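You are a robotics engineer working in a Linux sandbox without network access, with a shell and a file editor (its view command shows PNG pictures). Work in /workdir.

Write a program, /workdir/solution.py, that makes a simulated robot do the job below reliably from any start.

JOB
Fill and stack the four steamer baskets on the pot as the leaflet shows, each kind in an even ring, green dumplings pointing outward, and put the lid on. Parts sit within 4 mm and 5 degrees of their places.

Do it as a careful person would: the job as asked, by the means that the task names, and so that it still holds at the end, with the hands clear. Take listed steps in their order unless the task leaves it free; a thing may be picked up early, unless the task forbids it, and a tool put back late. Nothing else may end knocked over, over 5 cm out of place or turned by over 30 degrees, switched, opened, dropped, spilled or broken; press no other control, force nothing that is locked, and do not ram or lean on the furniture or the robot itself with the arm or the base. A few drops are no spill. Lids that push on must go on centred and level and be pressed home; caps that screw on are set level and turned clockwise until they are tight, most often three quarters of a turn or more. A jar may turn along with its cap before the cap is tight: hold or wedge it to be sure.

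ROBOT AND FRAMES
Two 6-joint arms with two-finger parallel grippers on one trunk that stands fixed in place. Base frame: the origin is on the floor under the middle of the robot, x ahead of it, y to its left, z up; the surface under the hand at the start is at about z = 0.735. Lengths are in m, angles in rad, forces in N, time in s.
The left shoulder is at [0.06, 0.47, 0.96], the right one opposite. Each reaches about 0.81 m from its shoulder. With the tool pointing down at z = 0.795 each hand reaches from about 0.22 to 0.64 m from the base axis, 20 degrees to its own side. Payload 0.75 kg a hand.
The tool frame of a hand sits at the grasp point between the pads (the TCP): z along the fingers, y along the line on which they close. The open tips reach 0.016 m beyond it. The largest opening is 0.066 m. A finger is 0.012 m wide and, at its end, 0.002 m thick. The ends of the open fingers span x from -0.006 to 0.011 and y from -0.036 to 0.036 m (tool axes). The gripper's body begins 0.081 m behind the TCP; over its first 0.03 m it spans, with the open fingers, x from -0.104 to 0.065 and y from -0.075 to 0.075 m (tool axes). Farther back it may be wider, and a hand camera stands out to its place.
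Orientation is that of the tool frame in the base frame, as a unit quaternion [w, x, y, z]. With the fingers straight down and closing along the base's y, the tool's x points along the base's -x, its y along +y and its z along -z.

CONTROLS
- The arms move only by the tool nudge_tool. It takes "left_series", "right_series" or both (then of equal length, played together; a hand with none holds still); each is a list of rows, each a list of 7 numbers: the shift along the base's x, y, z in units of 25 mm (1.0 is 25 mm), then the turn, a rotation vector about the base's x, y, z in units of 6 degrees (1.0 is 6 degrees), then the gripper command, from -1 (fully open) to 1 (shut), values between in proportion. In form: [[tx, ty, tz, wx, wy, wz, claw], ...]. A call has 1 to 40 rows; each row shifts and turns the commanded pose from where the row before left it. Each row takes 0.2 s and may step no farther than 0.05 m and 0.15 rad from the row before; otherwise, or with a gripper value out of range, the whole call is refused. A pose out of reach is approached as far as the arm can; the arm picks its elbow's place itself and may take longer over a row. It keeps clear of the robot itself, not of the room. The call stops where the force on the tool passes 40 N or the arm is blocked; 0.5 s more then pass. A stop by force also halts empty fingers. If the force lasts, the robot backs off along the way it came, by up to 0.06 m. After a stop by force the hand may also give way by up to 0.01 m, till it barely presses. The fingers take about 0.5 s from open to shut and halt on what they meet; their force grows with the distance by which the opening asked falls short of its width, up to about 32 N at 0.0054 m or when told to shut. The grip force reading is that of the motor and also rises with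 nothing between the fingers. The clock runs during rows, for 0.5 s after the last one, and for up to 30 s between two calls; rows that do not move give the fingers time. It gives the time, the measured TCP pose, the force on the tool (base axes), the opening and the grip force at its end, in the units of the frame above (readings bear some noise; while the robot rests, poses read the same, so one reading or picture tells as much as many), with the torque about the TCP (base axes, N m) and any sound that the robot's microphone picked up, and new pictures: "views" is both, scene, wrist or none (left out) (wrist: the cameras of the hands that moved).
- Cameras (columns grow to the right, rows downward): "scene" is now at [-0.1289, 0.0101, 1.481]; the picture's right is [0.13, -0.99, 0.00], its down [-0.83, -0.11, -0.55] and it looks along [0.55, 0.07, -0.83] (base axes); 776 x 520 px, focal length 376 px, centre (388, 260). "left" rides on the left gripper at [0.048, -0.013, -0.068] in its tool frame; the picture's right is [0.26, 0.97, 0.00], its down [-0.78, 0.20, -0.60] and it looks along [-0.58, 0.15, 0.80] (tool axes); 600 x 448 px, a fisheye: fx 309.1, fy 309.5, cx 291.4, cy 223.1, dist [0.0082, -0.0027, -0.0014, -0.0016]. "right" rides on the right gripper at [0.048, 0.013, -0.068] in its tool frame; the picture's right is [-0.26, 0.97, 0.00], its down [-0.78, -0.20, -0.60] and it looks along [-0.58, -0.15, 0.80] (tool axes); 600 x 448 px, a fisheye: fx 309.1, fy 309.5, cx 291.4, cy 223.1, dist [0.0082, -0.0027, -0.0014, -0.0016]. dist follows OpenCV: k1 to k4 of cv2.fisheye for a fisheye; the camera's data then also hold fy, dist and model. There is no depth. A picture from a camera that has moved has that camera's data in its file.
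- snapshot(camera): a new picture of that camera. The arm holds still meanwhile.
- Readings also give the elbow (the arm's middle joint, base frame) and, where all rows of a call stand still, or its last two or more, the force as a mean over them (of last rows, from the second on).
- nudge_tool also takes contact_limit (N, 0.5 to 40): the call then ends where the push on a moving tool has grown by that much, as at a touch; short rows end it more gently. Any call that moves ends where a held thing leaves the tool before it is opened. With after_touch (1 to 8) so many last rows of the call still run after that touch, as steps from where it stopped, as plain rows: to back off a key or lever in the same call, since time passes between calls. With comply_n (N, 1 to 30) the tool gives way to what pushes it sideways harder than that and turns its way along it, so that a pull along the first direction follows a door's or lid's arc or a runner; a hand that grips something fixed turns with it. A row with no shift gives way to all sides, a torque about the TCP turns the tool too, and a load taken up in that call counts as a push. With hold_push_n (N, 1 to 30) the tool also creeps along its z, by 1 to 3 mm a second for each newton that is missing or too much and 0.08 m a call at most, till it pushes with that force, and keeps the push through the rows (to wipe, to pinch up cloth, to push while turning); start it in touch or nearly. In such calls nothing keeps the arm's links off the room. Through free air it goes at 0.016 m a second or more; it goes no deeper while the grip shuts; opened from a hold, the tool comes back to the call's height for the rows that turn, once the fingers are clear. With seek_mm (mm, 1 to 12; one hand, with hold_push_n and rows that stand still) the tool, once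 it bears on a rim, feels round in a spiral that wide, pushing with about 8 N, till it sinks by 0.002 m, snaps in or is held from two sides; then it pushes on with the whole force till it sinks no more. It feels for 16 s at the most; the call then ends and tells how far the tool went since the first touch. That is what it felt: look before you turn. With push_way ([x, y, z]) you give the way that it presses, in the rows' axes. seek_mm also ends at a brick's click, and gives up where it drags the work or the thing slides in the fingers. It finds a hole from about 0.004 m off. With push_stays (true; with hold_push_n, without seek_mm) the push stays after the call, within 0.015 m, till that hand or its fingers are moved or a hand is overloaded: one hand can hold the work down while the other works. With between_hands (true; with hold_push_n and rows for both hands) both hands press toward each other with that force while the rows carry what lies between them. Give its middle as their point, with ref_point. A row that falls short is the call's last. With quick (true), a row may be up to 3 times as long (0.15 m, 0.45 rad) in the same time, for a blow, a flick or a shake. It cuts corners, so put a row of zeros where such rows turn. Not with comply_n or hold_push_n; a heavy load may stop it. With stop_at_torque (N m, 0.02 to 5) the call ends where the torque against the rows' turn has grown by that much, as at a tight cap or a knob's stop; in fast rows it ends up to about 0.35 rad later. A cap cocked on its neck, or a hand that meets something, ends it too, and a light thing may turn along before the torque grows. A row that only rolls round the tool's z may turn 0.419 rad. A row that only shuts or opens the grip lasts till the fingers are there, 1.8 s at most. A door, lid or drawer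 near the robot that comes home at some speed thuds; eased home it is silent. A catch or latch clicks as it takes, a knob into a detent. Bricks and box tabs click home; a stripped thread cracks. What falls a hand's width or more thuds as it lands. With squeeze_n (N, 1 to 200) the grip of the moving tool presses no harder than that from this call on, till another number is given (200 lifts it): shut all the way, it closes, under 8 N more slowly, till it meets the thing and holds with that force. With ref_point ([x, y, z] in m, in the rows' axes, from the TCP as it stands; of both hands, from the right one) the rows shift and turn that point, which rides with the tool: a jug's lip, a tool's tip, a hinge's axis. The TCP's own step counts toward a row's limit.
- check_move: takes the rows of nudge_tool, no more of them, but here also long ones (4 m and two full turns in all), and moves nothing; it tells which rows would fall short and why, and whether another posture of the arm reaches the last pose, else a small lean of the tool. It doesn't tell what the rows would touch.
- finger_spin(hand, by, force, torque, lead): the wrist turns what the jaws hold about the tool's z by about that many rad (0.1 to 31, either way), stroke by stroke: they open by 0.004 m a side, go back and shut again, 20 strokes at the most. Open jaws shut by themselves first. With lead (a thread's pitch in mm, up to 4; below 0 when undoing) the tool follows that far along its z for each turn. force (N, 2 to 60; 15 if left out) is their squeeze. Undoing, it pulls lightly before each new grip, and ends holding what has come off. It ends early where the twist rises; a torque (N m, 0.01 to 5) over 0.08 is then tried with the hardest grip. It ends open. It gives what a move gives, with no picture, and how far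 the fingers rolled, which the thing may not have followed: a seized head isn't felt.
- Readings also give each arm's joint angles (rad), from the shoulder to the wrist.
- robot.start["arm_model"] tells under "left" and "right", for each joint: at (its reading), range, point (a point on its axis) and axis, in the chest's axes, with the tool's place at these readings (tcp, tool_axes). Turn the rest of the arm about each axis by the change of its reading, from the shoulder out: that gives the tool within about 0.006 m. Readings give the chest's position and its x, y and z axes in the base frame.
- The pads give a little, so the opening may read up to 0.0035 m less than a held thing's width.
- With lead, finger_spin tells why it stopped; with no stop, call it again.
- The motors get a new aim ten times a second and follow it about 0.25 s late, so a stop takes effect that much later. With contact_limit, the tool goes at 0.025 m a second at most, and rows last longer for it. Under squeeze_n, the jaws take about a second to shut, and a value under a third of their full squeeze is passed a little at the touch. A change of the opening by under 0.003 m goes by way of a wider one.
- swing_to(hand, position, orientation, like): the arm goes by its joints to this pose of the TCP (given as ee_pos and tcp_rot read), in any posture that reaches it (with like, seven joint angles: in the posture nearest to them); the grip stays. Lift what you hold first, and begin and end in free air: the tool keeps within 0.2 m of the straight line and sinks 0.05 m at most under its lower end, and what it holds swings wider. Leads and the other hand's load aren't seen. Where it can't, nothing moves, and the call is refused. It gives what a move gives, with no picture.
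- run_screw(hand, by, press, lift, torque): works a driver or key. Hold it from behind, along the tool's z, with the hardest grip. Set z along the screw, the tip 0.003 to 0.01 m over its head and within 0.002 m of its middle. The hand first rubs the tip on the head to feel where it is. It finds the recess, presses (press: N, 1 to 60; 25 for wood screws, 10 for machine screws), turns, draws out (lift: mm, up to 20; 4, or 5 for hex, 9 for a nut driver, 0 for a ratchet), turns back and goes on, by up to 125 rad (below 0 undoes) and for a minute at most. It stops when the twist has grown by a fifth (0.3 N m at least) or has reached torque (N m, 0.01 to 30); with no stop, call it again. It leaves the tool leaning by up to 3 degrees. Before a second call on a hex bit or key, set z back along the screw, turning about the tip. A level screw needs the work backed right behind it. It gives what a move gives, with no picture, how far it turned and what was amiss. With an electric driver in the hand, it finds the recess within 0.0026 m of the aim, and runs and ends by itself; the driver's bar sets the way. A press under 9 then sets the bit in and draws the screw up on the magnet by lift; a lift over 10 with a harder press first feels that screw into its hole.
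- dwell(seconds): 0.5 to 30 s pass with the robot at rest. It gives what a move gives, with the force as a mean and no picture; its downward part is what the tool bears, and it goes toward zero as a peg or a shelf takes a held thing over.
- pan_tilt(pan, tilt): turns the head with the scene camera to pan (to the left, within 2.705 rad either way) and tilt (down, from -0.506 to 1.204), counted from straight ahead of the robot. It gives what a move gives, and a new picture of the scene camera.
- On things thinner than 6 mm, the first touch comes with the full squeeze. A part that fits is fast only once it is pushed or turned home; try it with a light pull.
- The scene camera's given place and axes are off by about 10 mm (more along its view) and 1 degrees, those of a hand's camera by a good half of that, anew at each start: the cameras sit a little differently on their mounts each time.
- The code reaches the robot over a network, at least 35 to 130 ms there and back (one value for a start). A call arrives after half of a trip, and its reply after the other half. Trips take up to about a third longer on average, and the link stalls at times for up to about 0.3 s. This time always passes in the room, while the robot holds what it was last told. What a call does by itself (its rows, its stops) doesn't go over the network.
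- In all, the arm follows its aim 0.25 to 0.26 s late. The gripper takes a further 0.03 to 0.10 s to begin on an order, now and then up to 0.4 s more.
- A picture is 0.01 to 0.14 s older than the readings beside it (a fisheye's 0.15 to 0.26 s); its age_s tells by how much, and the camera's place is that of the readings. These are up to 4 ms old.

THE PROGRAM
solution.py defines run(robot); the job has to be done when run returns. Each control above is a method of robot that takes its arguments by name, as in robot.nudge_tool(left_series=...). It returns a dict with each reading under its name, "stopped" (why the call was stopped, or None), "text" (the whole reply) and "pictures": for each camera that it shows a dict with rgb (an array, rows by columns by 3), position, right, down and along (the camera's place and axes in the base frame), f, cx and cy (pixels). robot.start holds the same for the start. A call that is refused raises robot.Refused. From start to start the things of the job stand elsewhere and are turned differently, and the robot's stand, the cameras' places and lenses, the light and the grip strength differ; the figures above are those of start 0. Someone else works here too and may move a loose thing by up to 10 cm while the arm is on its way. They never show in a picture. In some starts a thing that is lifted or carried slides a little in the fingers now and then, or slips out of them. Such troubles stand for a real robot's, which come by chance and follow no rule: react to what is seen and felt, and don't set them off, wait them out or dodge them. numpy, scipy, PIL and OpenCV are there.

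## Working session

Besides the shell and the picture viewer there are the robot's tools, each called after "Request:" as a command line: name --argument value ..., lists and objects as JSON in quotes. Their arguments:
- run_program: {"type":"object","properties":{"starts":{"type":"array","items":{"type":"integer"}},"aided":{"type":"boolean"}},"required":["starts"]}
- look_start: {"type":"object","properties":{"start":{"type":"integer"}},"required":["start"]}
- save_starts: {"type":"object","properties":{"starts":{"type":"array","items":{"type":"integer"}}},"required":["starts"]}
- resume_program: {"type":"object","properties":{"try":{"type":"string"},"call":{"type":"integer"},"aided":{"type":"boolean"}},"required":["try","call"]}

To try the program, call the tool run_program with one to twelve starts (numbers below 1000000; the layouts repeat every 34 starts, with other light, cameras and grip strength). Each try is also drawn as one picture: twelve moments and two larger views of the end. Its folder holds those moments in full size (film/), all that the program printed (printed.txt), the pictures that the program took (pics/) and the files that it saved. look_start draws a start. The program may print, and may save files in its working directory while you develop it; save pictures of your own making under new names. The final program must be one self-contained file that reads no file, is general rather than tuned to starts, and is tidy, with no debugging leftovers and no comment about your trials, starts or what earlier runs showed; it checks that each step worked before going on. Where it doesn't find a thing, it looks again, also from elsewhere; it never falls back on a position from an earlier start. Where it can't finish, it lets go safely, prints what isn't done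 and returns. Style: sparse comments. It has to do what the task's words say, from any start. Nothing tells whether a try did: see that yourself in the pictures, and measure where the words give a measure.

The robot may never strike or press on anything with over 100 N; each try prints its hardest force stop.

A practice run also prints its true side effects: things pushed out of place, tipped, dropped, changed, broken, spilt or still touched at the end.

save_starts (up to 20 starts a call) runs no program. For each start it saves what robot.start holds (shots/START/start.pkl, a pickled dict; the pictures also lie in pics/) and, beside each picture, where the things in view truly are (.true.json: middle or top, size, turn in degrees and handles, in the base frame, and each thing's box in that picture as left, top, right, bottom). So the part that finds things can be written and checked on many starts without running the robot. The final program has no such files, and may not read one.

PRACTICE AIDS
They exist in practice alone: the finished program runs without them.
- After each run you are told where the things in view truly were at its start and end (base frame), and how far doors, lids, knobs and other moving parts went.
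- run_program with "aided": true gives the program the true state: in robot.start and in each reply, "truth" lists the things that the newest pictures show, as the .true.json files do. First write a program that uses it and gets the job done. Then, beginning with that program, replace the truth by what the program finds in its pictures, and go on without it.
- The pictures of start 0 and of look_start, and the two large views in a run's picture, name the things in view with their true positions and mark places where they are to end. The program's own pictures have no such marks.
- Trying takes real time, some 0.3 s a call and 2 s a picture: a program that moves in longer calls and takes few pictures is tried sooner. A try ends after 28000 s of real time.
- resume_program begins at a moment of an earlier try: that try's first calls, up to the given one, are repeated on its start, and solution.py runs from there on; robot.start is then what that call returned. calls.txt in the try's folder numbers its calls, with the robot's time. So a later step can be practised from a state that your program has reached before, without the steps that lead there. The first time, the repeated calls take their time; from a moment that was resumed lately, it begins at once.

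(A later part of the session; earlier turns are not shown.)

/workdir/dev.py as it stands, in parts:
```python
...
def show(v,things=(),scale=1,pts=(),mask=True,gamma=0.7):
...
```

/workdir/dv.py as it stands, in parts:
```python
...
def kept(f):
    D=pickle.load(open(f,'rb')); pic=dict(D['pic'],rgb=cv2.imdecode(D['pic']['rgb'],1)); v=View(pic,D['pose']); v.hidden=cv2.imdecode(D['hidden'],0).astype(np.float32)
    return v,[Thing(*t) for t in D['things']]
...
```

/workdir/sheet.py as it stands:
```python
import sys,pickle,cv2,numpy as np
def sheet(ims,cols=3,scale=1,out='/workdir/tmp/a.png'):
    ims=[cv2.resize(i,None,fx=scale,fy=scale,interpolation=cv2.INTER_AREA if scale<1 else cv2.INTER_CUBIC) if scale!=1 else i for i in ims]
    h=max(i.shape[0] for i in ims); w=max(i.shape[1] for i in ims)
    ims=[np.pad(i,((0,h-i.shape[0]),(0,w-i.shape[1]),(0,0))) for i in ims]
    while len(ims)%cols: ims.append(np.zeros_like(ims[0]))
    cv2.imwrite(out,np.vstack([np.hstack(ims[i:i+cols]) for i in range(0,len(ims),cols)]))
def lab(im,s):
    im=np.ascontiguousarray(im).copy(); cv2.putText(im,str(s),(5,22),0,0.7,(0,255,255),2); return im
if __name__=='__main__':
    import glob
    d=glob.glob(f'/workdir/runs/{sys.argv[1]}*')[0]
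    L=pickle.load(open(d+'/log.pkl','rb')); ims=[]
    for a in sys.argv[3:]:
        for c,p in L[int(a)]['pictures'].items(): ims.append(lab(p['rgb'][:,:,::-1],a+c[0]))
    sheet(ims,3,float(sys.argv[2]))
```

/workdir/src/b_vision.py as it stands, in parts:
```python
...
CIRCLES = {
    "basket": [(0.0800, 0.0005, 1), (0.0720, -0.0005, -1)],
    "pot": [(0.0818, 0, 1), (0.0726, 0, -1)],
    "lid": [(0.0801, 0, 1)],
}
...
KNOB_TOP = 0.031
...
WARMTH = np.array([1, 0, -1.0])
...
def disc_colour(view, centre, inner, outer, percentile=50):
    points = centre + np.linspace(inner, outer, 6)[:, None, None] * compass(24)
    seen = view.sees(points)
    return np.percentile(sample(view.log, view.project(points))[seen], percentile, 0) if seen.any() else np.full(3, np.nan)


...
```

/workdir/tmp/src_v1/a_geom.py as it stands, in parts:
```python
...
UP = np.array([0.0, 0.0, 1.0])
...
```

Request:
run_program --starts '[0,2,4,9,13,20,24,32]' --aided true

```text
start 0: the program ran to its end; ended at 250 s after 155 calls; force stops 0; side effects: none; picture: runs/029_start0/film.png
truly, at the start (base frame, m): steamer pot middle [0.542, 0.025, 0.784], turned -90.0 degrees; bamboo steamer basket middle [0.378, 0.387, 0.774], turned -90.0 degrees; frozen white bun middle [0.31, -0.122, 0.763], turned -3.0 degrees; frozen white bun middle [0.34, -0.215, 0.763], turned -9.0 degrees; frozen white bun middle [0.318, -0.324, 0.763], turned -83.0 degrees; bamboo steamer basket middle [0.378, 0.207, 0.774], turned -53.0 degrees; frozen yellow corn cone middle [0.395, -0.153, 0.764], turned -81.0 degrees; frozen yellow corn cone middle [0.42, -0.215, 0.764], turned -2.0 degrees; frozen yellow corn cone middle [0.42, -0.295, 0.764], turned -9.0 degrees; frozen yellow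 corn cone middle [0.42, -0.375, 0.764], turned -3.0 degrees; bamboo steamer basket middle [0.604, 0.42, 0.774], turned -166.0 degrees; frozen green dumpling middle [0.5, -0.135, 0.761], turned 8.0 degrees; frozen green dumpling middle [0.489, -0.206, 0.761], turned -126.0 degrees; frozen green dumpling middle [0.309, -0.383, 0.761], turned -13.0 degrees; frozen green dumpling middle [0.488, -0.368, 0.761], turned 101.0 degrees; bamboo steamer basket middle [0.556, 0.207, 0.774], turned 21.0 degrees
truly, at the end (base frame, m): steamer pot middle [0.542, 0.025, 0.784], turned -90.0 degrees; bamboo steamer basket middle [0.371, 0.393, 0.774], turned -92.0 degrees; frozen white bun middle [0.31, -0.122, 0.763], turned -3.0 degrees; frozen white bun middle [0.34, -0.215, 0.763], turned -9.0 degrees; frozen white bun middle [0.318, -0.324, 0.763], turned -83.0 degrees; bamboo steamer basket middle [0.558, 0.207, 0.822], turned -46.0 degrees; frozen yellow corn cone middle [0.395, -0.153, 0.764], turned -81.0 degrees; frozen yellow corn cone middle [0.42, -0.215, 0.764], turned -2.0 degrees; frozen yellow corn cone middle [0.42, -0.295, 0.764], turned -9.0 degrees; frozen yellow corn cone middle [0.42, -0.375, 0.764], turned -3.0 degrees; bamboo steamer basket middle [0.604, 0.42, 0.774], turned -166.0 degrees; frozen green dumpling middle [0.5, -0.135, 0.761], turned 8.0 degrees; frozen green dumpling middle [0.489, -0.206, 0.761], turned -126.0 degrees; frozen green dumpling middle [0.309, -0.383, 0.761], turned -13.0 degrees; frozen green dumpling middle [0.488, -0.368, 0.761], turned 101.0 degrees; bamboo steamer basket middle [0.557, 0.207, 0.774], turned 21.0 degrees
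move_vessel: the lid doesn't go home
move_vessel: the lid doesn't sit in the basket
move_vessel: the lid doesn't sit in the basket
move_vessel: the lid doesn't sit in the basket
move_vessel: the lid doesn't sit in the basket
FAILED at bringing the pot within reach GiveUp("the lid doesn't sit in the basket")

start 2: the program ran to its end; ended at 241 s after 130 calls; force stops 0; side effects: none; picture: runs/029_start2/film.png
truly, at the start (base frame, m): steamer pot middle [0.542, 0.125, 0.784], turned -90.0 degrees; bamboo steamer basket middle [0.354, 0.536, 0.774], turned -163.0 degrees; frozen white bun middle [0.34, -0.035, 0.763], turned 0.0 degrees; frozen white bun middle [0.324, -0.11, 0.763], turned -157.0 degrees; frozen white bun middle [0.34, -0.195, 0.763], turned -5.0 degrees; bamboo steamer basket middle [0.378, 0.307, 0.774], turned -53.0 degrees; frozen yellow corn cone middle [0.42, -0.035, 0.764], turned 8.0 degrees; frozen yellow corn cone middle [0.42, -0.115, 0.764], turned -3.0 degrees; frozen yellow corn cone middle [0.42, -0.195, 0.764], turned -9.0 degrees; frozen yellow corn cone middle [0.42, -0.275, 0.764], turned -3.0 degrees; bamboo steamer basket middle [0.619, 0.531, 0.774], turned 17.0 degrees; frozen green dumpling middle [0.517, -0.02, 0.761], turned 148.0 degrees; frozen green dumpling middle [0.53, -0.131, 0.761], turned 103.0 degrees; frozen green dumpling middle [0.594, -0.035, 0.761], turned 48.0 degrees; frozen green dumpling middle [0.579, -0.219, 0.761], turned -165.0 degrees; bamboo steamer basket middle [0.556, 0.307, 0.774], turned 21.0 degrees
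truly, at the end (base frame, m): steamer pot middle [0.542, 0.125, 0.784], turned -90.0 degrees; bamboo steamer basket middle [0.354, 0.536, 0.774], turned -163.0 degrees; frozen white bun middle [0.34, -0.035, 0.763], turned 0.0 degrees; frozen white bun middle [0.324, -0.11, 0.763], turned -157.0 degrees; frozen white bun middle [0.34, -0.195, 0.763], turned -5.0 degrees; bamboo steamer basket middle [0.378, 0.307, 0.774], turned -53.0 degrees; frozen yellow corn cone middle [0.42, -0.035, 0.764], turned 8.0 degrees; frozen yellow corn cone middle [0.42, -0.115, 0.764], turned -3.0 degrees; frozen yellow corn cone middle [0.42, -0.195, 0.764], turned -9.0 degrees; frozen yellow corn cone middle [0.42, -0.275, 0.764], turned -3.0 degrees; bamboo steamer basket middle [0.619, 0.531, 0.774], turned 17.0 degrees; frozen green dumpling middle [0.517, -0.02, 0.761], turned 148.0 degrees; frozen green dumpling middle [0.53, -0.131, 0.761], turned 103.0 degrees; frozen green dumpling middle [0.594, -0.035, 0.761], turned 48.0 degrees; frozen green dumpling middle [0.579, -0.219, 0.761], turned -165.0 degrees; bamboo steamer basket middle [0.556, 0.307, 0.774], turned 21.0 degrees
move_vessel: the basket isn't in sight
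move_vessel: the basket isn't in sight
move_vessel: the basket isn't in sight
move_vessel: the basket isn't in sight
move_vessel: the basket isn't in sight
FAILED at bringing the pot within reach GiveUp("the basket isn't in sight")

start 4: the program ran to its end; ended at 265 s after 168 calls; force stops 0; side effects: none; picture: runs/029_start4/film.png
truly, at the start (base frame, m): steamer pot middle [0.594, 0.078, 0.784], turned -90.0 degrees; bamboo steamer basket middle [0.428, 0.439, 0.774], turned -90.0 degrees; frozen white bun middle [0.393, -0.083, 0.763], turned 0.0 degrees; frozen white bun middle [0.409, -0.331, 0.763], turned 79.0 degrees; frozen white bun middle [0.393, -0.243, 0.763], turned -5.0 degrees; bamboo steamer basket middle [0.429, 0.259, 0.774], turned -53.0 degrees; frozen yellow corn cone middle [0.363, -0.152, 0.764], turned -41.0 degrees; frozen yellow corn cone middle [0.473, -0.163, 0.764], turned -2.0 degrees; frozen yellow corn cone middle [0.473, -0.243, 0.764], turned -9.0 degrees; frozen yellow corn cone middle [0.474, -0.323, 0.764], turned -2.0 degrees; bamboo steamer basket middle [0.606, 0.44, 0.774], turned -16.0 degrees; frozen green dumpling middle [0.583, -0.072, 0.761], turned 97.0 degrees; frozen green dumpling middle [0.547, -0.14, 0.761], turned -29.0 degrees; frozen green dumpling middle [0.559, -0.221, 0.761], turned 145.0 degrees; frozen green dumpling middle [0.554, -0.322, 0.761], turned -8.0 degrees; bamboo steamer basket middle [0.607, 0.26, 0.774], turned 21.0 degrees
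truly, at the end (base frame, m): steamer pot middle [0.594, 0.078, 0.784], turned -90.0 degrees; bamboo steamer basket middle [0.425, 0.443, 0.774], turned -92.0 degrees; frozen white bun middle [0.393, -0.083, 0.763], turned 0.0 degrees; frozen white bun middle [0.409, -0.331, 0.763], turned 79.0 degrees; frozen white bun middle [0.393, -0.243, 0.763], turned -5.0 degrees; bamboo steamer basket middle [0.609, 0.26, 0.822], turned -89.0 degrees; frozen yellow corn cone middle [0.363, -0.152, 0.764], turned -41.0 degrees; frozen yellow corn cone middle [0.473, -0.163, 0.764], turned -2.0 degrees; frozen yellow corn cone middle [0.473, -0.243, 0.764], turned -9.0 degrees; frozen yellow corn cone middle [0.474, -0.323, 0.764], turned -2.0 degrees; bamboo steamer basket middle [0.606, 0.44, 0.774], turned -16.0 degrees; frozen green dumpling middle [0.583, -0.072, 0.761], turned 97.0 degrees; frozen green dumpling middle [0.547, -0.14, 0.761], turned -29.0 degrees; frozen green dumpling middle [0.559, -0.221, 0.761], turned 145.0 degrees; frozen green dumpling middle [0.554, -0.322, 0.761], turned -8.0 degrees; bamboo steamer basket middle [0.609, 0.26, 0.774], turned 19.0 degrees
move_vessel: the lid doesn't sit in the basket
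move_vessel: the lid doesn't sit in the basket
move_vessel: the lid doesn't sit in the basket
move_vessel: the lid doesn't sit in the basket
move_vessel: the lid doesn't sit in the basket
FAILED at bringing the pot within reach GiveUp("the lid doesn't sit in the basket")

start 9: the program ran to its end; ended at 171 s after 88 calls; force stops 0; side effects: st tier1 is still touched; picture: runs/029_start9/film.png
truly, at the start (base frame, m): steamer pot middle [0.542, 0.125, 0.784], turned -90.0 degrees; bamboo steamer basket middle [0.358, 0.588, 0.773], turned -37.0 degrees; frozen white bun middle [0.296, -0.032, 0.763], turned 101.0 degrees; frozen white bun middle [0.312, -0.118, 0.763], turned 110.0 degrees; frozen white bun middle [0.34, -0.195, 0.763], turned -5.0 degrees; bamboo steamer basket middle [0.378, 0.307, 0.774], turned -53.0 degrees; frozen yellow corn cone middle [0.376, -0.013, 0.764], turned -36.0 degrees; frozen yellow corn cone middle [0.42, -0.115, 0.764], turned -3.0 degrees; frozen yellow corn cone middle [0.42, -0.195, 0.764], turned -9.0 degrees; frozen yellow corn cone middle [0.42, -0.275, 0.764], turned -3.0 degrees; bamboo steamer basket middle [0.621, 0.549, 0.774], turned 116.0 degrees; frozen green dumpling middle [0.477, -0.08, 0.761], turned -102.0 degrees; frozen green dumpling middle [0.303, -0.29, 0.761], turned 98.0 degrees; frozen green dumpling middle [0.586, -0.113, 0.761], turned -62.0 degrees; frozen green dumpling middle [0.51, -0.237, 0.761], turned 77.0 degrees; bamboo steamer basket middle [0.556, 0.307, 0.774], turned 21.0 degrees
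truly, at the end (base frame, m): steamer pot middle [0.542, 0.125, 0.784], turned -90.0 degrees; bamboo steamer basket middle [0.358, 0.588, 0.773], turned -37.0 degrees; frozen white bun middle [0.296, -0.032, 0.763], turned 101.0 degrees; frozen white bun middle [0.312, -0.118, 0.763], turned 110.0 degrees; frozen white bun middle [0.34, -0.195, 0.763], turned -5.0 degrees; bamboo steamer basket middle [0.554, 0.303, 0.827], turned -4.0 degrees; frozen yellow corn cone middle [0.376, -0.013, 0.764], turned -36.0 degrees; frozen yellow corn cone middle [0.42, -0.115, 0.764], turned -3.0 degrees; frozen yellow corn cone middle [0.42, -0.195, 0.764], turned -9.0 degrees; frozen yellow corn cone middle [0.42, -0.275, 0.764], turned -3.0 degrees; bamboo steamer basket middle [0.621, 0.549, 0.774], turned 116.0 degrees; frozen green dumpling middle [0.477, -0.08, 0.761], turned -102.0 degrees; frozen green dumpling middle [0.303, -0.29, 0.761], turned 98.0 degrees; frozen green dumpling middle [0.586, -0.113, 0.761], turned -62.0 degrees; frozen green dumpling middle [0.51, -0.237, 0.761], turned 77.0 degrees; bamboo steamer basket middle [0.558, 0.308, 0.774], turned 18.0 degrees
move_vessel: the basket doesn't go home
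move_vessel: the basket doesn't go home
move_vessel: the basket doesn't go home
move_vessel: the basket doesn't go home
move_vessel: the basket doesn't go home
FAILED at bringing the pot within reach GiveUp("the basket doesn't go home")

start 13: the program ran to its end; ended at 235 s after 130 calls; force stops 0; side effects: none; picture: runs/029_start13/film.png
truly, at the start (base frame, m): steamer pot middle [0.542, 0.125, 0.784], turned -90.0 degrees; bamboo steamer basket middle [0.369, 0.564, 0.774], turned 86.0 degrees; frozen white bun middle [0.334, -0.096, 0.763], turned -74.0 degrees; frozen white bun middle [0.511, -0.178, 0.763], turned -138.0 degrees; frozen white bun middle [0.309, -0.188, 0.763], turned 12.0 degrees; bamboo steamer basket middle [0.378, 0.307, 0.774], turned -53.0 degrees; frozen yellow corn cone middle [0.42, -0.035, 0.764], turned 8.0 degrees; frozen yellow corn cone middle [0.42, -0.115, 0.764], turned -3.0 degrees; frozen yellow corn cone middle [0.42, -0.195, 0.764], turned -9.0 degrees; frozen yellow corn cone middle [0.42, -0.275, 0.764], turned -3.0 degrees; bamboo steamer basket middle [0.575, 0.522, 0.774], turned 5.0 degrees; frozen green dumpling middle [0.494, -0.022, 0.761], turned 154.0 degrees; frozen green dumpling middle [0.5, -0.115, 0.761], turned 6.0 degrees; frozen green dumpling middle [0.531, -0.273, 0.761], turned -18.0 degrees; frozen green dumpling middle [0.304, -0.269, 0.761], turned -119.0 degrees; bamboo steamer basket middle [0.556, 0.307, 0.774], turned 21.0 degrees
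truly, at the end (base frame, m): steamer pot middle [0.542, 0.125, 0.784], turned -90.0 degrees; bamboo steamer basket middle [0.369, 0.564, 0.774], turned 86.0 degrees; frozen white bun middle [0.334, -0.096, 0.763], turned -74.0 degrees; frozen white bun middle [0.511, -0.178, 0.763], turned -138.0 degrees; frozen white bun middle [0.309, -0.188, 0.763], turned 12.0 degrees; bamboo steamer basket middle [0.378, 0.307, 0.774], turned -53.0 degrees; frozen yellow corn cone middle [0.42, -0.035, 0.764], turned 8.0 degrees; frozen yellow corn cone middle [0.42, -0.115, 0.764], turned -3.0 degrees; frozen yellow corn cone middle [0.42, -0.195, 0.764], turned -9.0 degrees; frozen yellow corn cone middle [0.42, -0.275, 0.764], turned -3.0 degrees; bamboo steamer basket middle [0.575, 0.522, 0.774], turned 5.0 degrees; frozen green dumpling middle [0.494, -0.022, 0.761], turned 154.0 degrees; frozen green dumpling middle [0.5, -0.115, 0.761], turned 6.0 degrees; frozen green dumpling middle [0.531, -0.273, 0.761], turned -18.0 degrees; frozen green dumpling middle [0.304, -0.269, 0.761], turned -119.0 degrees; bamboo steamer basket middle [0.556, 0.307, 0.774], turned 21.0 degrees
move_vessel: the basket isn't in sight
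move_vessel: the basket isn't in sight
move_vessel: the basket isn't in sight
move_vessel: the basket isn't in sight
move_vessel: the basket isn't in sight
FAILED at bringing the pot within reach GiveUp("the basket isn't in sight")

start 20: the program ran to its end; ended at 445 s after 249 calls; force stops 0; side effects: st tier3 is still touched; picture: runs/029_start20/film.png
truly, at the start (base frame, m): steamer pot middle [0.592, 0.175, 0.784], turned -90.0 degrees; bamboo steamer basket middle [0.424, 0.578, 0.774], turned 4.0 degrees; frozen white bun middle [0.361, 0.034, 0.763], turned -31.0 degrees; frozen white bun middle [0.347, -0.222, 0.763], turned -50.0 degrees; frozen white bun middle [0.39, -0.145, 0.763], turned -5.0 degrees; bamboo steamer basket middle [0.428, 0.357, 0.774], turned -53.0 degrees; frozen yellow corn cone middle [0.47, 0.015, 0.764], turned 8.0 degrees; frozen yellow corn cone middle [0.47, -0.065, 0.764], turned -3.0 degrees; frozen yellow corn cone middle [0.47, -0.145, 0.764], turned -9.0 degrees; frozen yellow corn cone middle [0.47, -0.225, 0.764], turned -3.0 degrees; bamboo steamer basket middle [0.679, 0.578, 0.774], turned -89.0 degrees; frozen green dumpling middle [0.55, 0.015, 0.761], turned 8.0 degrees; frozen green dumpling middle [0.354, -0.089, 0.761], turned -170.0 degrees; frozen green dumpling middle [0.563, -0.163, 0.761], turned 180.0 degrees; frozen green dumpling middle [0.629, -0.002, 0.761], turned 42.0 degrees; bamboo steamer basket middle [0.606, 0.357, 0.774], turned 21.0 degrees
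truly, at the end (base frame, m): steamer pot middle [0.423, 0.353, 0.784], turned -92.0 degrees; bamboo steamer basket middle [0.425, 0.577, 0.774], turned 4.0 degrees; frozen white bun middle [0.403, 0.321, 0.843], turned -76.0 degrees; frozen white bun middle [0.463, 0.353, 0.843], turned 113.0 degrees; frozen white bun middle [0.406, 0.388, 0.843], turned 159.0 degrees; bamboo steamer basket middle [0.424, 0.354, 0.842], turned -92.0 degrees; frozen yellow corn cone middle [0.47, 0.015, 0.764], turned 8.0 degrees; frozen yellow corn cone middle [0.47, -0.065, 0.764], turned -3.0 degrees; frozen yellow corn cone middle [0.47, -0.145, 0.764], turned -9.0 degrees; frozen yellow corn cone middle [0.47, -0.225, 0.764], turned -3.0 degrees; bamboo steamer basket middle [0.679, 0.578, 0.774], turned -89.0 degrees; frozen green dumpling middle [0.55, 0.015, 0.761], turned 8.0 degrees; frozen green dumpling middle [0.354, -0.089, 0.761], turned -170.0 degrees; frozen green dumpling middle [0.563, -0.163, 0.761], turned 180.0 degrees; frozen green dumpling middle [0.629, -0.002, 0.761], turned 42.0 degrees; bamboo steamer basket middle [0.335, 0.48, 1.097], turned 45.0 degrees
move_vessel: the basket isn't in sight
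move_vessel: the basket doesn't go home
move_vessel: there is no way to put the basket down
move_vessel: there is no way to put the basket down
move_vessel: there is no way to put the basket down
FAILED at the basket for the cones GiveUp('there is no way to put the basket down')

start 24: the program ran to its end; ended at 125 s after 59 calls; force stops 0; side effects: none; picture: runs/029_start24/film.png
truly, at the start (base frame, m): steamer pot middle [0.541, 0.033, 0.784], turned -90.0 degrees; bamboo steamer basket middle [0.375, 0.394, 0.774], turned -90.0 degrees; frozen white bun middle [0.514, -0.387, 0.763], turned 145.0 degrees; frozen white bun middle [0.34, -0.208, 0.763], turned -8.0 degrees; frozen white bun middle [0.341, -0.288, 0.763], turned -5.0 degrees; bamboo steamer basket middle [0.376, 0.214, 0.774], turned -53.0 degrees; frozen yellow corn cone middle [0.42, -0.127, 0.764], turned 8.0 degrees; frozen yellow corn cone middle [0.42, -0.207, 0.764], turned -2.0 degrees; frozen yellow corn cone middle [0.421, -0.287, 0.764], turned -9.0 degrees; frozen yellow corn cone middle [0.421, -0.367, 0.764], turned -2.0 degrees; bamboo steamer basket middle [0.587, 0.464, 0.774], turned 55.0 degrees; frozen green dumpling middle [0.492, -0.117, 0.761], turned 32.0 degrees; frozen green dumpling middle [0.5, -0.207, 0.761], turned 6.0 degrees; frozen green dumpling middle [0.514, -0.305, 0.761], turned 103.0 degrees; frozen green dumpling middle [0.29, -0.35, 0.761], turned 149.0 degrees; bamboo steamer basket middle [0.658, 0.237, 0.774], turned 94.0 degrees
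truly, at the end (base frame, m): steamer pot middle [0.541, 0.033, 0.784], turned -90.0 degrees; bamboo steamer basket middle [0.368, 0.378, 0.774], turned -90.0 degrees; frozen white bun middle [0.514, -0.387, 0.763], turned 145.0 degrees; frozen white bun middle [0.34, -0.208, 0.763], turned -8.0 degrees; frozen white bun middle [0.341, -0.288, 0.763], turned -5.0 degrees; bamboo steamer basket middle [0.529, 0.554, 0.798], turned 99.0 degrees; frozen yellow corn cone middle [0.42, -0.127, 0.764], turned 8.0 degrees; frozen yellow corn cone middle [0.42, -0.207, 0.764], turned -2.0 degrees; frozen yellow corn cone middle [0.421, -0.287, 0.764], turned -9.0 degrees; frozen yellow corn cone middle [0.421, -0.367, 0.764], turned -2.0 degrees; bamboo steamer basket middle [0.597, 0.455, 0.774], turned 56.0 degrees; frozen green dumpling middle [0.492, -0.117, 0.761], turned 32.0 degrees; frozen green dumpling middle [0.5, -0.207, 0.761], turned 6.0 degrees; frozen green dumpling middle [0.514, -0.305, 0.761], turned 103.0 degrees; frozen green dumpling middle [0.29, -0.35, 0.761], turned 149.0 degrees; bamboo steamer basket middle [0.658, 0.237, 0.774], turned 94.0 degrees
move_vessel: there is no way to put the basket down
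move_vessel: there is no way to put the basket down
move_vessel: the left arm was stopped in row 6 (left hand): the held thing left the tool; the commanded pose is now the measured one
move_vessel: a pose is out of the left arm's reach
move_vessel: a pose is out of the left arm's reach
FAILED at bringing the pot within reach GiveUp("a pose is out of the left arm's reach")

start 32: the program ran to its end; ended at 274 s after 172 calls; force stops 0; side effects: none; picture: runs/029_start32/film.png
truly, at the start (base frame, m): steamer pot middle [0.542, 0.125, 0.784], turned -90.0 degrees; bamboo steamer basket middle [0.378, 0.487, 0.774], turned -90.0 degrees; frozen white bun middle [0.34, -0.035, 0.763], turned 0.0 degrees; frozen white bun middle [0.296, -0.12, 0.763], turned 147.0 degrees; frozen white bun middle [0.34, -0.195, 0.763], turned -5.0 degrees; bamboo steamer basket middle [0.378, 0.307, 0.774], turned -53.0 degrees; frozen yellow corn cone middle [0.606, -0.142, 0.764], turned 175.0 degrees; frozen yellow corn cone middle [0.42, -0.115, 0.764], turned -3.0 degrees; frozen yellow corn cone middle [0.42, -0.195, 0.764], turned -9.0 degrees; frozen yellow corn cone middle [0.42, -0.275, 0.764], turned -3.0 degrees; bamboo steamer basket middle [0.629, 0.546, 0.774], turned -124.0 degrees; frozen green dumpling middle [0.431, -0.013, 0.761], turned -42.0 degrees; frozen green dumpling middle [0.527, -0.25, 0.761], turned 5.0 degrees; frozen green dumpling middle [0.492, -0.117, 0.761], turned 166.0 degrees; frozen green dumpling middle [0.611, -0.304, 0.761], turned -103.0 degrees; bamboo steamer basket middle [0.556, 0.307, 0.774], turned 21.0 degrees
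truly, at the end (base frame, m): steamer pot middle [0.542, 0.125, 0.784], turned -90.0 degrees; bamboo steamer basket middle [0.386, 0.497, 0.774], turned -93.0 degrees; frozen white bun middle [0.34, -0.035, 0.763], turned 0.0 degrees; frozen white bun middle [0.296, -0.12, 0.763], turned 146.0 degrees; frozen white bun middle [0.34, -0.195, 0.763], turned -5.0 degrees; bamboo steamer basket middle [0.555, 0.308, 0.822], turned 47.0 degrees; frozen yellow corn cone middle [0.606, -0.142, 0.764], turned 175.0 degrees; frozen yellow corn cone middle [0.42, -0.115, 0.764], turned -3.0 degrees; frozen yellow corn cone middle [0.42, -0.195, 0.764], turned -9.0 degrees; frozen yellow corn cone middle [0.42, -0.275, 0.764], turned -3.0 degrees; bamboo steamer basket middle [0.629, 0.546, 0.774], turned -124.0 degrees; frozen green dumpling middle [0.431, -0.013, 0.761], turned -42.0 degrees; frozen green dumpling middle [0.527, -0.25, 0.761], turned 5.0 degrees; frozen green dumpling middle [0.492, -0.117, 0.761], turned 166.0 degrees; frozen green dumpling middle [0.611, -0.304, 0.761], turned -103.0 degrees; bamboo steamer basket middle [0.556, 0.307, 0.774], turned 21.0 degrees
move_vessel: the lid doesn't sit in the basket
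move_vessel: the lid doesn't sit in the basket
move_vessel: the lid doesn't sit in the basket
move_vessel: the lid doesn't sit in the basket
move_vessel: the lid doesn't sit in the basket
FAILED at bringing the pot within reach GiveUp("the lid doesn't sit in the basket")
```

```bash
cd /workdir; sed -n '/==== 1/,$p' runs/029_start0/trace.txt | cut -c1-170 | head -75
```

```text
    82 c32 ==== 1 bringing the pot within reach
    82 c32 move_vessel basket(372.8 209.6 801.9 y-52.3 t0.1) basket(550.6 210.4 802.1 y22.0 t0.1)
    82 c32   look_down_on basket(550.6 210.4 802.1 y22.0 t0.1)
    88 c33     mv l n1 to 536.5 224.6 892.1 err[-1.2 -3.1 -4.1] rot0.4 F[-9 5 -1] w66.0 q4,5,6[-0.0 1.3 -0.3] calls1
    88 c34     fit v34 basket q0.89 s0.87 d[1.0 0.2 -0.6] t0.2
    88 c34     -> basket(551.6 210.6 801.5 y21.3 t0.2)
    88 c34   pick_vessel basket(372.8 209.6 801.9 y-52.3 t0.1) 551.6 210.6 849.5 ..
    88 c34     look_down_on basket(372.8 209.6 801.9 y-52.3 t0.1)
    90 c35       mv l n1 to 362.8 226.9 891.9 err[1.7 0.8 1.8] rot0.3 F[6 -5 -1] w66.0 q4,5,6[-0.0 1.0 -0.4] calls1
    90 c36       fit v36 basket q0.89 s0.89 d[0.6 -0.2 -0.2] t0.1
    90 c36       -> basket(373.5 209.4 801.7 y-52.9 t0.1)
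    92 c37     mv l n1 to 298.2 198.0 841.6 err[-0.5 -0.9 1.6] rot0.3 F[1 -1 2] w28.1 q4,5,6[-0.0 0.8 -0.6] calls1
    92 c38     fit v38 basket q0.92 s0.78 d[-0.2 0.1 -0.3] t0.2
    96 c41     mv l n2 to 298.1 198.1 791.3 err[-0.3 -0.0 -1.0] rot0.3 F[-1 0 -1] w28.1 q4,5,6[-0.0 0.7 -0.6] calls3
    96 c41     take l basket(373.2 209.5 801.4 y-52.9 t0.1)
    98 c42       -> width 6.3 force 31.9
   100 c43     mv l n1 to 298.1 198.1 821.3 err[0.6 -0.4 -0.5] rot0.3 F[-1 -0 -6] w6.1 q4,5,6[-0.0 0.8 -0.6] calls1
   100 c43   put_vessel basket(551.6 210.6 801.5 y21.3 t0.2) ..
   102 c44     mv l n3 to 479.4 189.7 860.6 err[-1.1 1.8 -1.7] rot0.4 F[-7 4 -1] w6.1 q4,5,6[-0.0 1.2 -0.7] calls1
   102 c45     check_hold l v45
   102 c45       fit v45 basket q0.96 s0.28 d[1.9 -2.8 0.2] t0.4
   102 c45       fit v45 basket q0.54 s0.21 d[9.6 9.2 10.5] t11.7
   102 c45       -> -2.2 76.3 -10.9 rot[-0.0 -0.1 2.1] was 1.0 75.3 -10.6
   106 c48     mv l n2 to 478.2 189.9 848.4 err[-0.6 -0.1 -1.3] rot0.7 F[-4 2 -1] w6.1 q4,5,6[-0.1 1.1 -0.7] calls3
   108 c49     mv l n1 to 478.2 189.9 837.4 err[2.9 -0.5 1.9] rot0.7 F[0 -1 3] w6.3 q4,5,6[-0.0 1.1 -0.7] calls1
   108 c49     let_go l 0.022
   111 c51     mv l n1 to 478.2 189.9 883.4 err[-0.0 -1.6 -2.3] rot0.5 F[0 -0 -3] w22.3 q4,5,6[-0.0 1.2 -0.7] calls1
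   111 c51   look_down_on basket(554.3 210.3 851.3 y-44.9 t0.7)
   113 c52     mv l n1 to 544.3 227.6 941.3 err[1.4 2.2 1.5] rot0.4 F[-10 5 -2] w65.8 q4,5,6[-0.0 1.5 -0.6] calls1
   113 c53     fit v53 basket q0.94 s0.89 d[-1.2 -0.2 -1.8] t0.2
   113 c53     -> basket(553.1 210.1 849.5 y-44.8 t0.2)
   113 c53 move_vessel lid(367.8 27.7 769.1 y0.0 t0.2) basket(371.9 389.3 802.0 y-89.7 t0.1)
   113 c53   look_down_on basket(371.9 389.3 802.0 y-89.7 t0.1)
   117 c54     mv l n1 to 357.7 403.4 892.0 err[0.4 -1.9 6.0] rot0.6 F[5 -2 -1] w65.8 q4,5,6[-0.0 0.9 -0.6] calls1
   117 c55     fit v55 basket q0.91 s0.91 d[0.3 0.5 -0.4] t0.1
   117 c55     -> basket(372.2 389.8 801.6 y-89.5 t0.1)
   117 c55   pick_vessel lid(367.8 27.7 769.1 y0.0 t0.2) 372.2 389.8 816.6 ..
   117 c55     look_down_on lid(367.8 27.7 769.1 y0.0 t0.2)
   120 c56       mv l n1 to 367.8 47.7 859.1 err[-1.2 0.4 -5.4] rot0.5 F[-5 7 0] w65.8 q4,5,6[-0.0 1.2 -0.7] calls1
   120 c57       fit v57 lid q0.95 s0.86 d[0.4 -0.3 -1.3] t0.2
   120 c57       -> lid(368.2 27.4 767.8 y0.0 t0.2)
   122 c58     mv l n1 to 368.1 25.1 849.8 err[-1.0 -1.0 -0.1] rot0.5 F[-6 9 1] w45.9 q4,5,6[-0.0 1.3 -0.6] calls1
   122 c59     fit v59 lid q0.96 s0.66 d[0.2 -0.5 0.2] t0.2
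   124 c60     mv l n2 to 368.4 24.8 800.1 err[-0.2 0.3 0.4] rot0.3 F[1 -1 3] w45.9 q4,5,6[-0.0 1.1 -0.6] calls1
   124 c60     take l lid(368.5 26.9 768.1 y0.0 t0.2)
   126 c61       -> width 24.6 force 32.0
   128 c62     mv l n1 to 368.4 24.8 830.1 err[0.2 -0.4 -3.3] rot0.6 F[0 -0 -4] w24.6 q4,5,6[-0.0 1.2 -0.6] calls1
   128 c62   put_vessel basket(372.2 389.8 801.6 y-89.5 t0.1) ..
   132 c63     mv l n3 to 372.1 389.5 869.3 err[2.6 -0.2 8.2] rot1.1 F[5 -2 -2] w24.6 q4,5,6[-0.0 0.9 -0.6] calls1
   132 c64     check_hold l v64
   132 c64       fit v64 lid q0.63 s0.56 d[-0.3 -0.0 0.3] t1.5
   132 c64       fit v64 lid q0.65 s0.57 d[2.0 -10.1 -1.1] t5.7
   132 c64       -> -8.6 -5.4 31.9 rot[-4.5 3.7 -0.0] was -0.0 0.3 30.7
   134 c66     mv l n2 to 370.4 402.8 857.3 err[-0.6 -0.1 -0.7] rot0.5 F[-1 0 -2] w24.3 q4,5,6[0.1 0.8 -0.7] calls2
   136 c67     mv l n1 to 370.4 402.8 846.3 err[2.5 -0.8 6.5] rot0.7 F[-7 -1 21] w24.4 q4,5,6[0.1 0.8 -0.7] calls1
   136 c67     EXC Mishap("the lid doesn't go home")
   136 c67   EXC Mishap("the lid doesn't go home")
   136 c67 recover 
   139 c69   mv l n1 to 373.4 402.0 912.8 err[-3.0 0.8 -5.8] rot1.2 F[1 1 -5] w24.1 q4,5,6[0.1 1.0 -0.7] calls1
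   143 c71   mv l n1 to 330.0 560.0 1100.0 err[0.2 -0.3 -6.3] rot0.7 F[0 0 -5] w24.1 q4,5,6[-0.0 1.6 -0.3] calls1
   143 c71 move_vessel lid(368.5 26.9 768.1 y0.0 t0.2) basket(372.2 389.8 801.6 y-89.5 t0.1)
   143 c72   fit v72 basket q0.90 s1.00 d[0.7 0.9 -0.4] t0.3
   143 c72   put_vessel basket(372.2 389.8 801.6 y-89.5 t0.3) ..
   146 c73     mv l n1 to 361.8 397.7 869.3 err[-2.0 0.2 4.1] rot0.6 F[0 -1 3] w24.1 q4,5,6[0.0 0.8 0.1] calls1
   146 c74     check_hold l v74
   146 c74       fit v74 lid q0.79 s0.56 d[-6.4 1.9 -2.5] t3.4
   146 c74       fit v74 lid q0.67 s0.53 d[-12.5 7.4 -0.5] t0.6
   146 c74       -> -2.0 -3.4 33.7 rot[-7.5 5.4 -0.0] was -0.0 0.3 30.7
   148 c76     mv l n2 to 367.2 397.5 859.3 err[-0.7 -0.1 0.1] rot0.5 F[-1 -0 -2] w24.1 q4,5,6[0.1 0.7 0.0] calls2
   150 c77     mv l n1 to 367.2 397.5 848.3 err[2.6 -1.0 2.1] rot0.5 F[-0 0 8] w24.3 q4,5,6[0.1 0.6 0.0] calls1
   150 c77     let_go l 0.040
   153 c79     mv l n1 to 367.2 397.5 894.3 err[0.1 0.4 2.3] rot0.5 F[-0 -0 -4] w40.4 q4,5,6[0.1 0.8 0.0] calls1
   153 c79   look_down_on lid(375.1 388.8 817.7 y89.8 t0.5)
   155 c80     mv l n1 to 355.8 394.0 907.7 err[0.6 0.9 -1.5] rot0.6 F[-4 2 -1] w66.0 q4,5,6[-0.0 1.0 -0.0] calls1
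   155 c81     fit v81 lid q0.59 s0.86 d[0.1 1.0 -4.8] t3.7
```

```bash
cd /workdir; sed -n '/==== 1/,$p' runs/029_start2/trace.txt | cut -c1-150 | head -24; cat dv.py | head -50
```

```text
    84 c32 ==== 1 bringing the pot within reach
    84 c32 move_vessel basket(379.3 310.1 802.2 y-52.4 t0.4) basket(557.2 311.6 801.9 y22.2 t0.1)
    84 c32   look_down_on basket(557.2 311.6 801.9 y22.2 t0.1)
    89 c33     mv l n1 to 539.8 321.6 891.9 err[-3.1 -2.3 -4.0] rot0.6 F[-8 2 -0] w66.0 q4,5,6[0.0 1.3 -0.2] calls1
    89 c34     fit v34 basket q0.95 s0.84 d[0.1 -0.6 -0.1] t0.3
    89 c34     -> basket(557.3 311.0 801.7 y21.4 t0.3)
    89 c34   pick_vessel basket(379.3 310.1 802.2 y-52.4 t0.4) 557.3 311.0 849.7 ..
    89 c34     look_down_on basket(379.3 310.1 802.2 y-52.4 t0.4)
    91 c35       mv l n1 to 365.2 324.2 892.2 err[1.3 -0.6 4.6] rot0.7 F[5 -2 -2] w66.0 q4,5,6[0.0 1.0 -0.3] calls1
    91 c36       fit v36 basket q0.90 s0.83 d[-0.2 -0.0 -0.4] t0.2
    95 c37       mv l n1 to 330.0 560.0 1100.0 err[-1.3 3.0 -2.3] rot0.4 F[-3 -3 -3] w66.0 q4,5,6[0.0 1.7 -0.3] calls1
    95 c38       fit v38 basket q0.97 s1.00 d[-0.6 -0.4 -0.2] t0.3
    98 c39       mv l n1 to 364.6 323.9 891.9 err[-0.2 -4.8 0.6] rot0.5 F[-4 2 1] w66.0 q4,5,6[0.0 1.0 -0.3] calls1
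    98 c40       fit v40 basket q0.89 s0.81 d[0.7 0.0 0.1] t0.3
   102 c41       mv l n1 to 330.0 560.0 1100.0 err[1.5 1.3 0.4] rot0.4 F[-3 -1 -2] w66.0 q4,5,6[0.0 1.7 -0.3] calls1
   102 c42       fit v42 basket q0.97 s1.00 d[0.3 0.1 -0.3] t0.4
   105 c43       mv l n1 to 364.8 324.0 961.6 err[0.3 0.7 0.8] rot0.4 F[-4 2 -1] w66.0 q4,5,6[0.0 1.2 -0.3] calls1
   105 c44       fit v44 basket q0.98 s0.96 d[0.1 0.0 0.5] t0.3
   108 c45       mv l n1 to 330.0 560.0 1100.0 err[-1.1 -0.1 0.1] rot0.5 F[-3 -2 -3] w66.0 q4,5,6[0.0 1.7 -0.3] calls1
   108 c46       fit v46 basket q0.97 s1.00 d[0.2 0.2 -0.3] t0.5
   111 c47       mv l n1 to 365.0 324.1 891.3 err[1.6 -0.3 -0.7] rot0.3 F[-4 2 -0] w66.0 q4,5,6[0.0 1.0 -0.3] calls1
   111 c48       fit v48 basket q0.91 s0.82 d[0.2 -0.3 0.6] t0.2
   115 c49       mv l n1 to 330.0 560.0 1100.0 err[-2.6 0.7 1.0] rot0.5 F[-4 -3 -3] w66.0 q4,5,6[0.0 1.7 -0.3] calls1
   115 c50       fit v50 basket q0.97 s1.00 d[0.1 0.1 -0.2] t0.5
from dev import *
def kept(f):
    D=pickle.load(open(f,'rb')); pic=dict(D['pic'],rgb=cv2.imdecode(D['pic']['rgb'],1)); v=View(pic,D['pose']); v.hidden=cv2.imdecode(D['hidden'],0).astype(np.float32)
    return v,[Thing(*t) for t in D['things']]
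if __name__=='__main__':
    d=glob.glob(f'/workdir/runs/{sys.argv[1]}')[0]; sc=float(sys.argv[2]); ims=[]
    for n in sys.argv[3:]:
        for f in sorted(glob.glob(f'{d}/dbg/{int(n):04d}_*.pkl' if n.isdigit() else f'{d}/dbg/*_{n}.pkl')):
            v,T=kept(f); ims.append(lab(show(v,T[1:] if len(T)==2 and T[0].kind==T[1].kind else T,sc,mask=False),f.split('/')[-1][:-4]))
    sheet(ims,min(len(ims),int(1900/ims[0].shape[1])))
```

```bash
cd /workdir; cat > tmp/v1.py <<'EOF'
import sys; sys.path.insert(0,'/workdir')
from dv import *
ims=[]
for r,n in [(a.split(':')) for a in sys.argv[2:]]:
    f=sorted(glob.glob(f'/workdir/runs/{r}/dbg/{int(n):04d}_*.pkl'))[0]; v,T=kept(f); ims.append(lab(show(v,T[1:] if len(T)==2 and T[0].kind==T[1].kind else T,float(sys.argv[1]),mask=False),r+' '+n))
    t=T[-1]
    if t.kind in CIRCLES: ins=disc_colour(v,t.p,0.03,0.065); print(r,n,'warm %.2f knob %.2f'%(ins@WARMTH,(ins-disc_colour(v,t.p+KNOB_TOP*UP,0,0.007,75))[1]))
sheet(ims,min(len(ims),int(1900/ims[0].shape[1])))
EOF
python3 tmp/v1.py 1 029_start0:64 029_start0:74 029_start0:81 029_start2:34 029_start2:36 029_start2:44; cat dev.py | head -20
```

```text
029_start0 64 warm 0.59 knob 0.30
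029_start0 74 warm 0.65 knob 1.54
029_start0 81 warm 0.63 knob 0.43
029_start2 34 warm 0.64 knob -0.67
029_start2 36 warm 0.31 knob -0.54
029_start2 44 warm 0.31 knob -0.51
import pickle,sys,types,glob,time
import numpy as np, cv2
from sheet import sheet,lab
np.set_printoptions(precision=4, suppress=True, linewidth=200)
_src=''.join(open(f).read() for f in sorted(glob.glob('/workdir/src/[a-s]_*.py')))
S=types.ModuleType('S'); sys.modules['S']=S; exec(compile(_src,'S','exec'),S.__dict__)
globals().update({k:v for k,v in S.__dict__.items() if not k.startswith('__')})
STARTS=(0,4,9,16,20,24,27)
def load(s,run='010'):
    D=pickle.load(open(f'/workdir/runs/{run}_start{s}/log.pkl','rb')); r=types.SimpleNamespace(start=D['start'])
    return {a:S.Arm(r,a) for a in ('left','right')},[l for l in D['log'] if 'pic' in l]
def show(v,things=(),scale=1,pts=(),mask=True,gamma=0.7):
    im=(255*(v.rgb[:,:,::-1]/255.)**gamma).astype(np.uint8)
    if mask: im[v.hidden>0.5,0]=120
    im=cv2.resize(im,None,fx=scale,fy=scale,interpolation=cv2.INTER_CUBIC)
    for i,P in enumerate([v.project(t.outline(v.eye)[0]) for t in things]+list(pts)):
        c=[(255,0,255),(255,255,0),(0,0,255),(0,255,0)][i%4]
        for p in P:
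            if np.all(np.abs(p)<3000): cv2.circle(im,(int(round(((p[0]+.5)*scale-.5)*4)),int(round(((p[1]+.5)*scale-.5)*4))),3,c,-1,cv2.LINE_AA,2)
    return im
```

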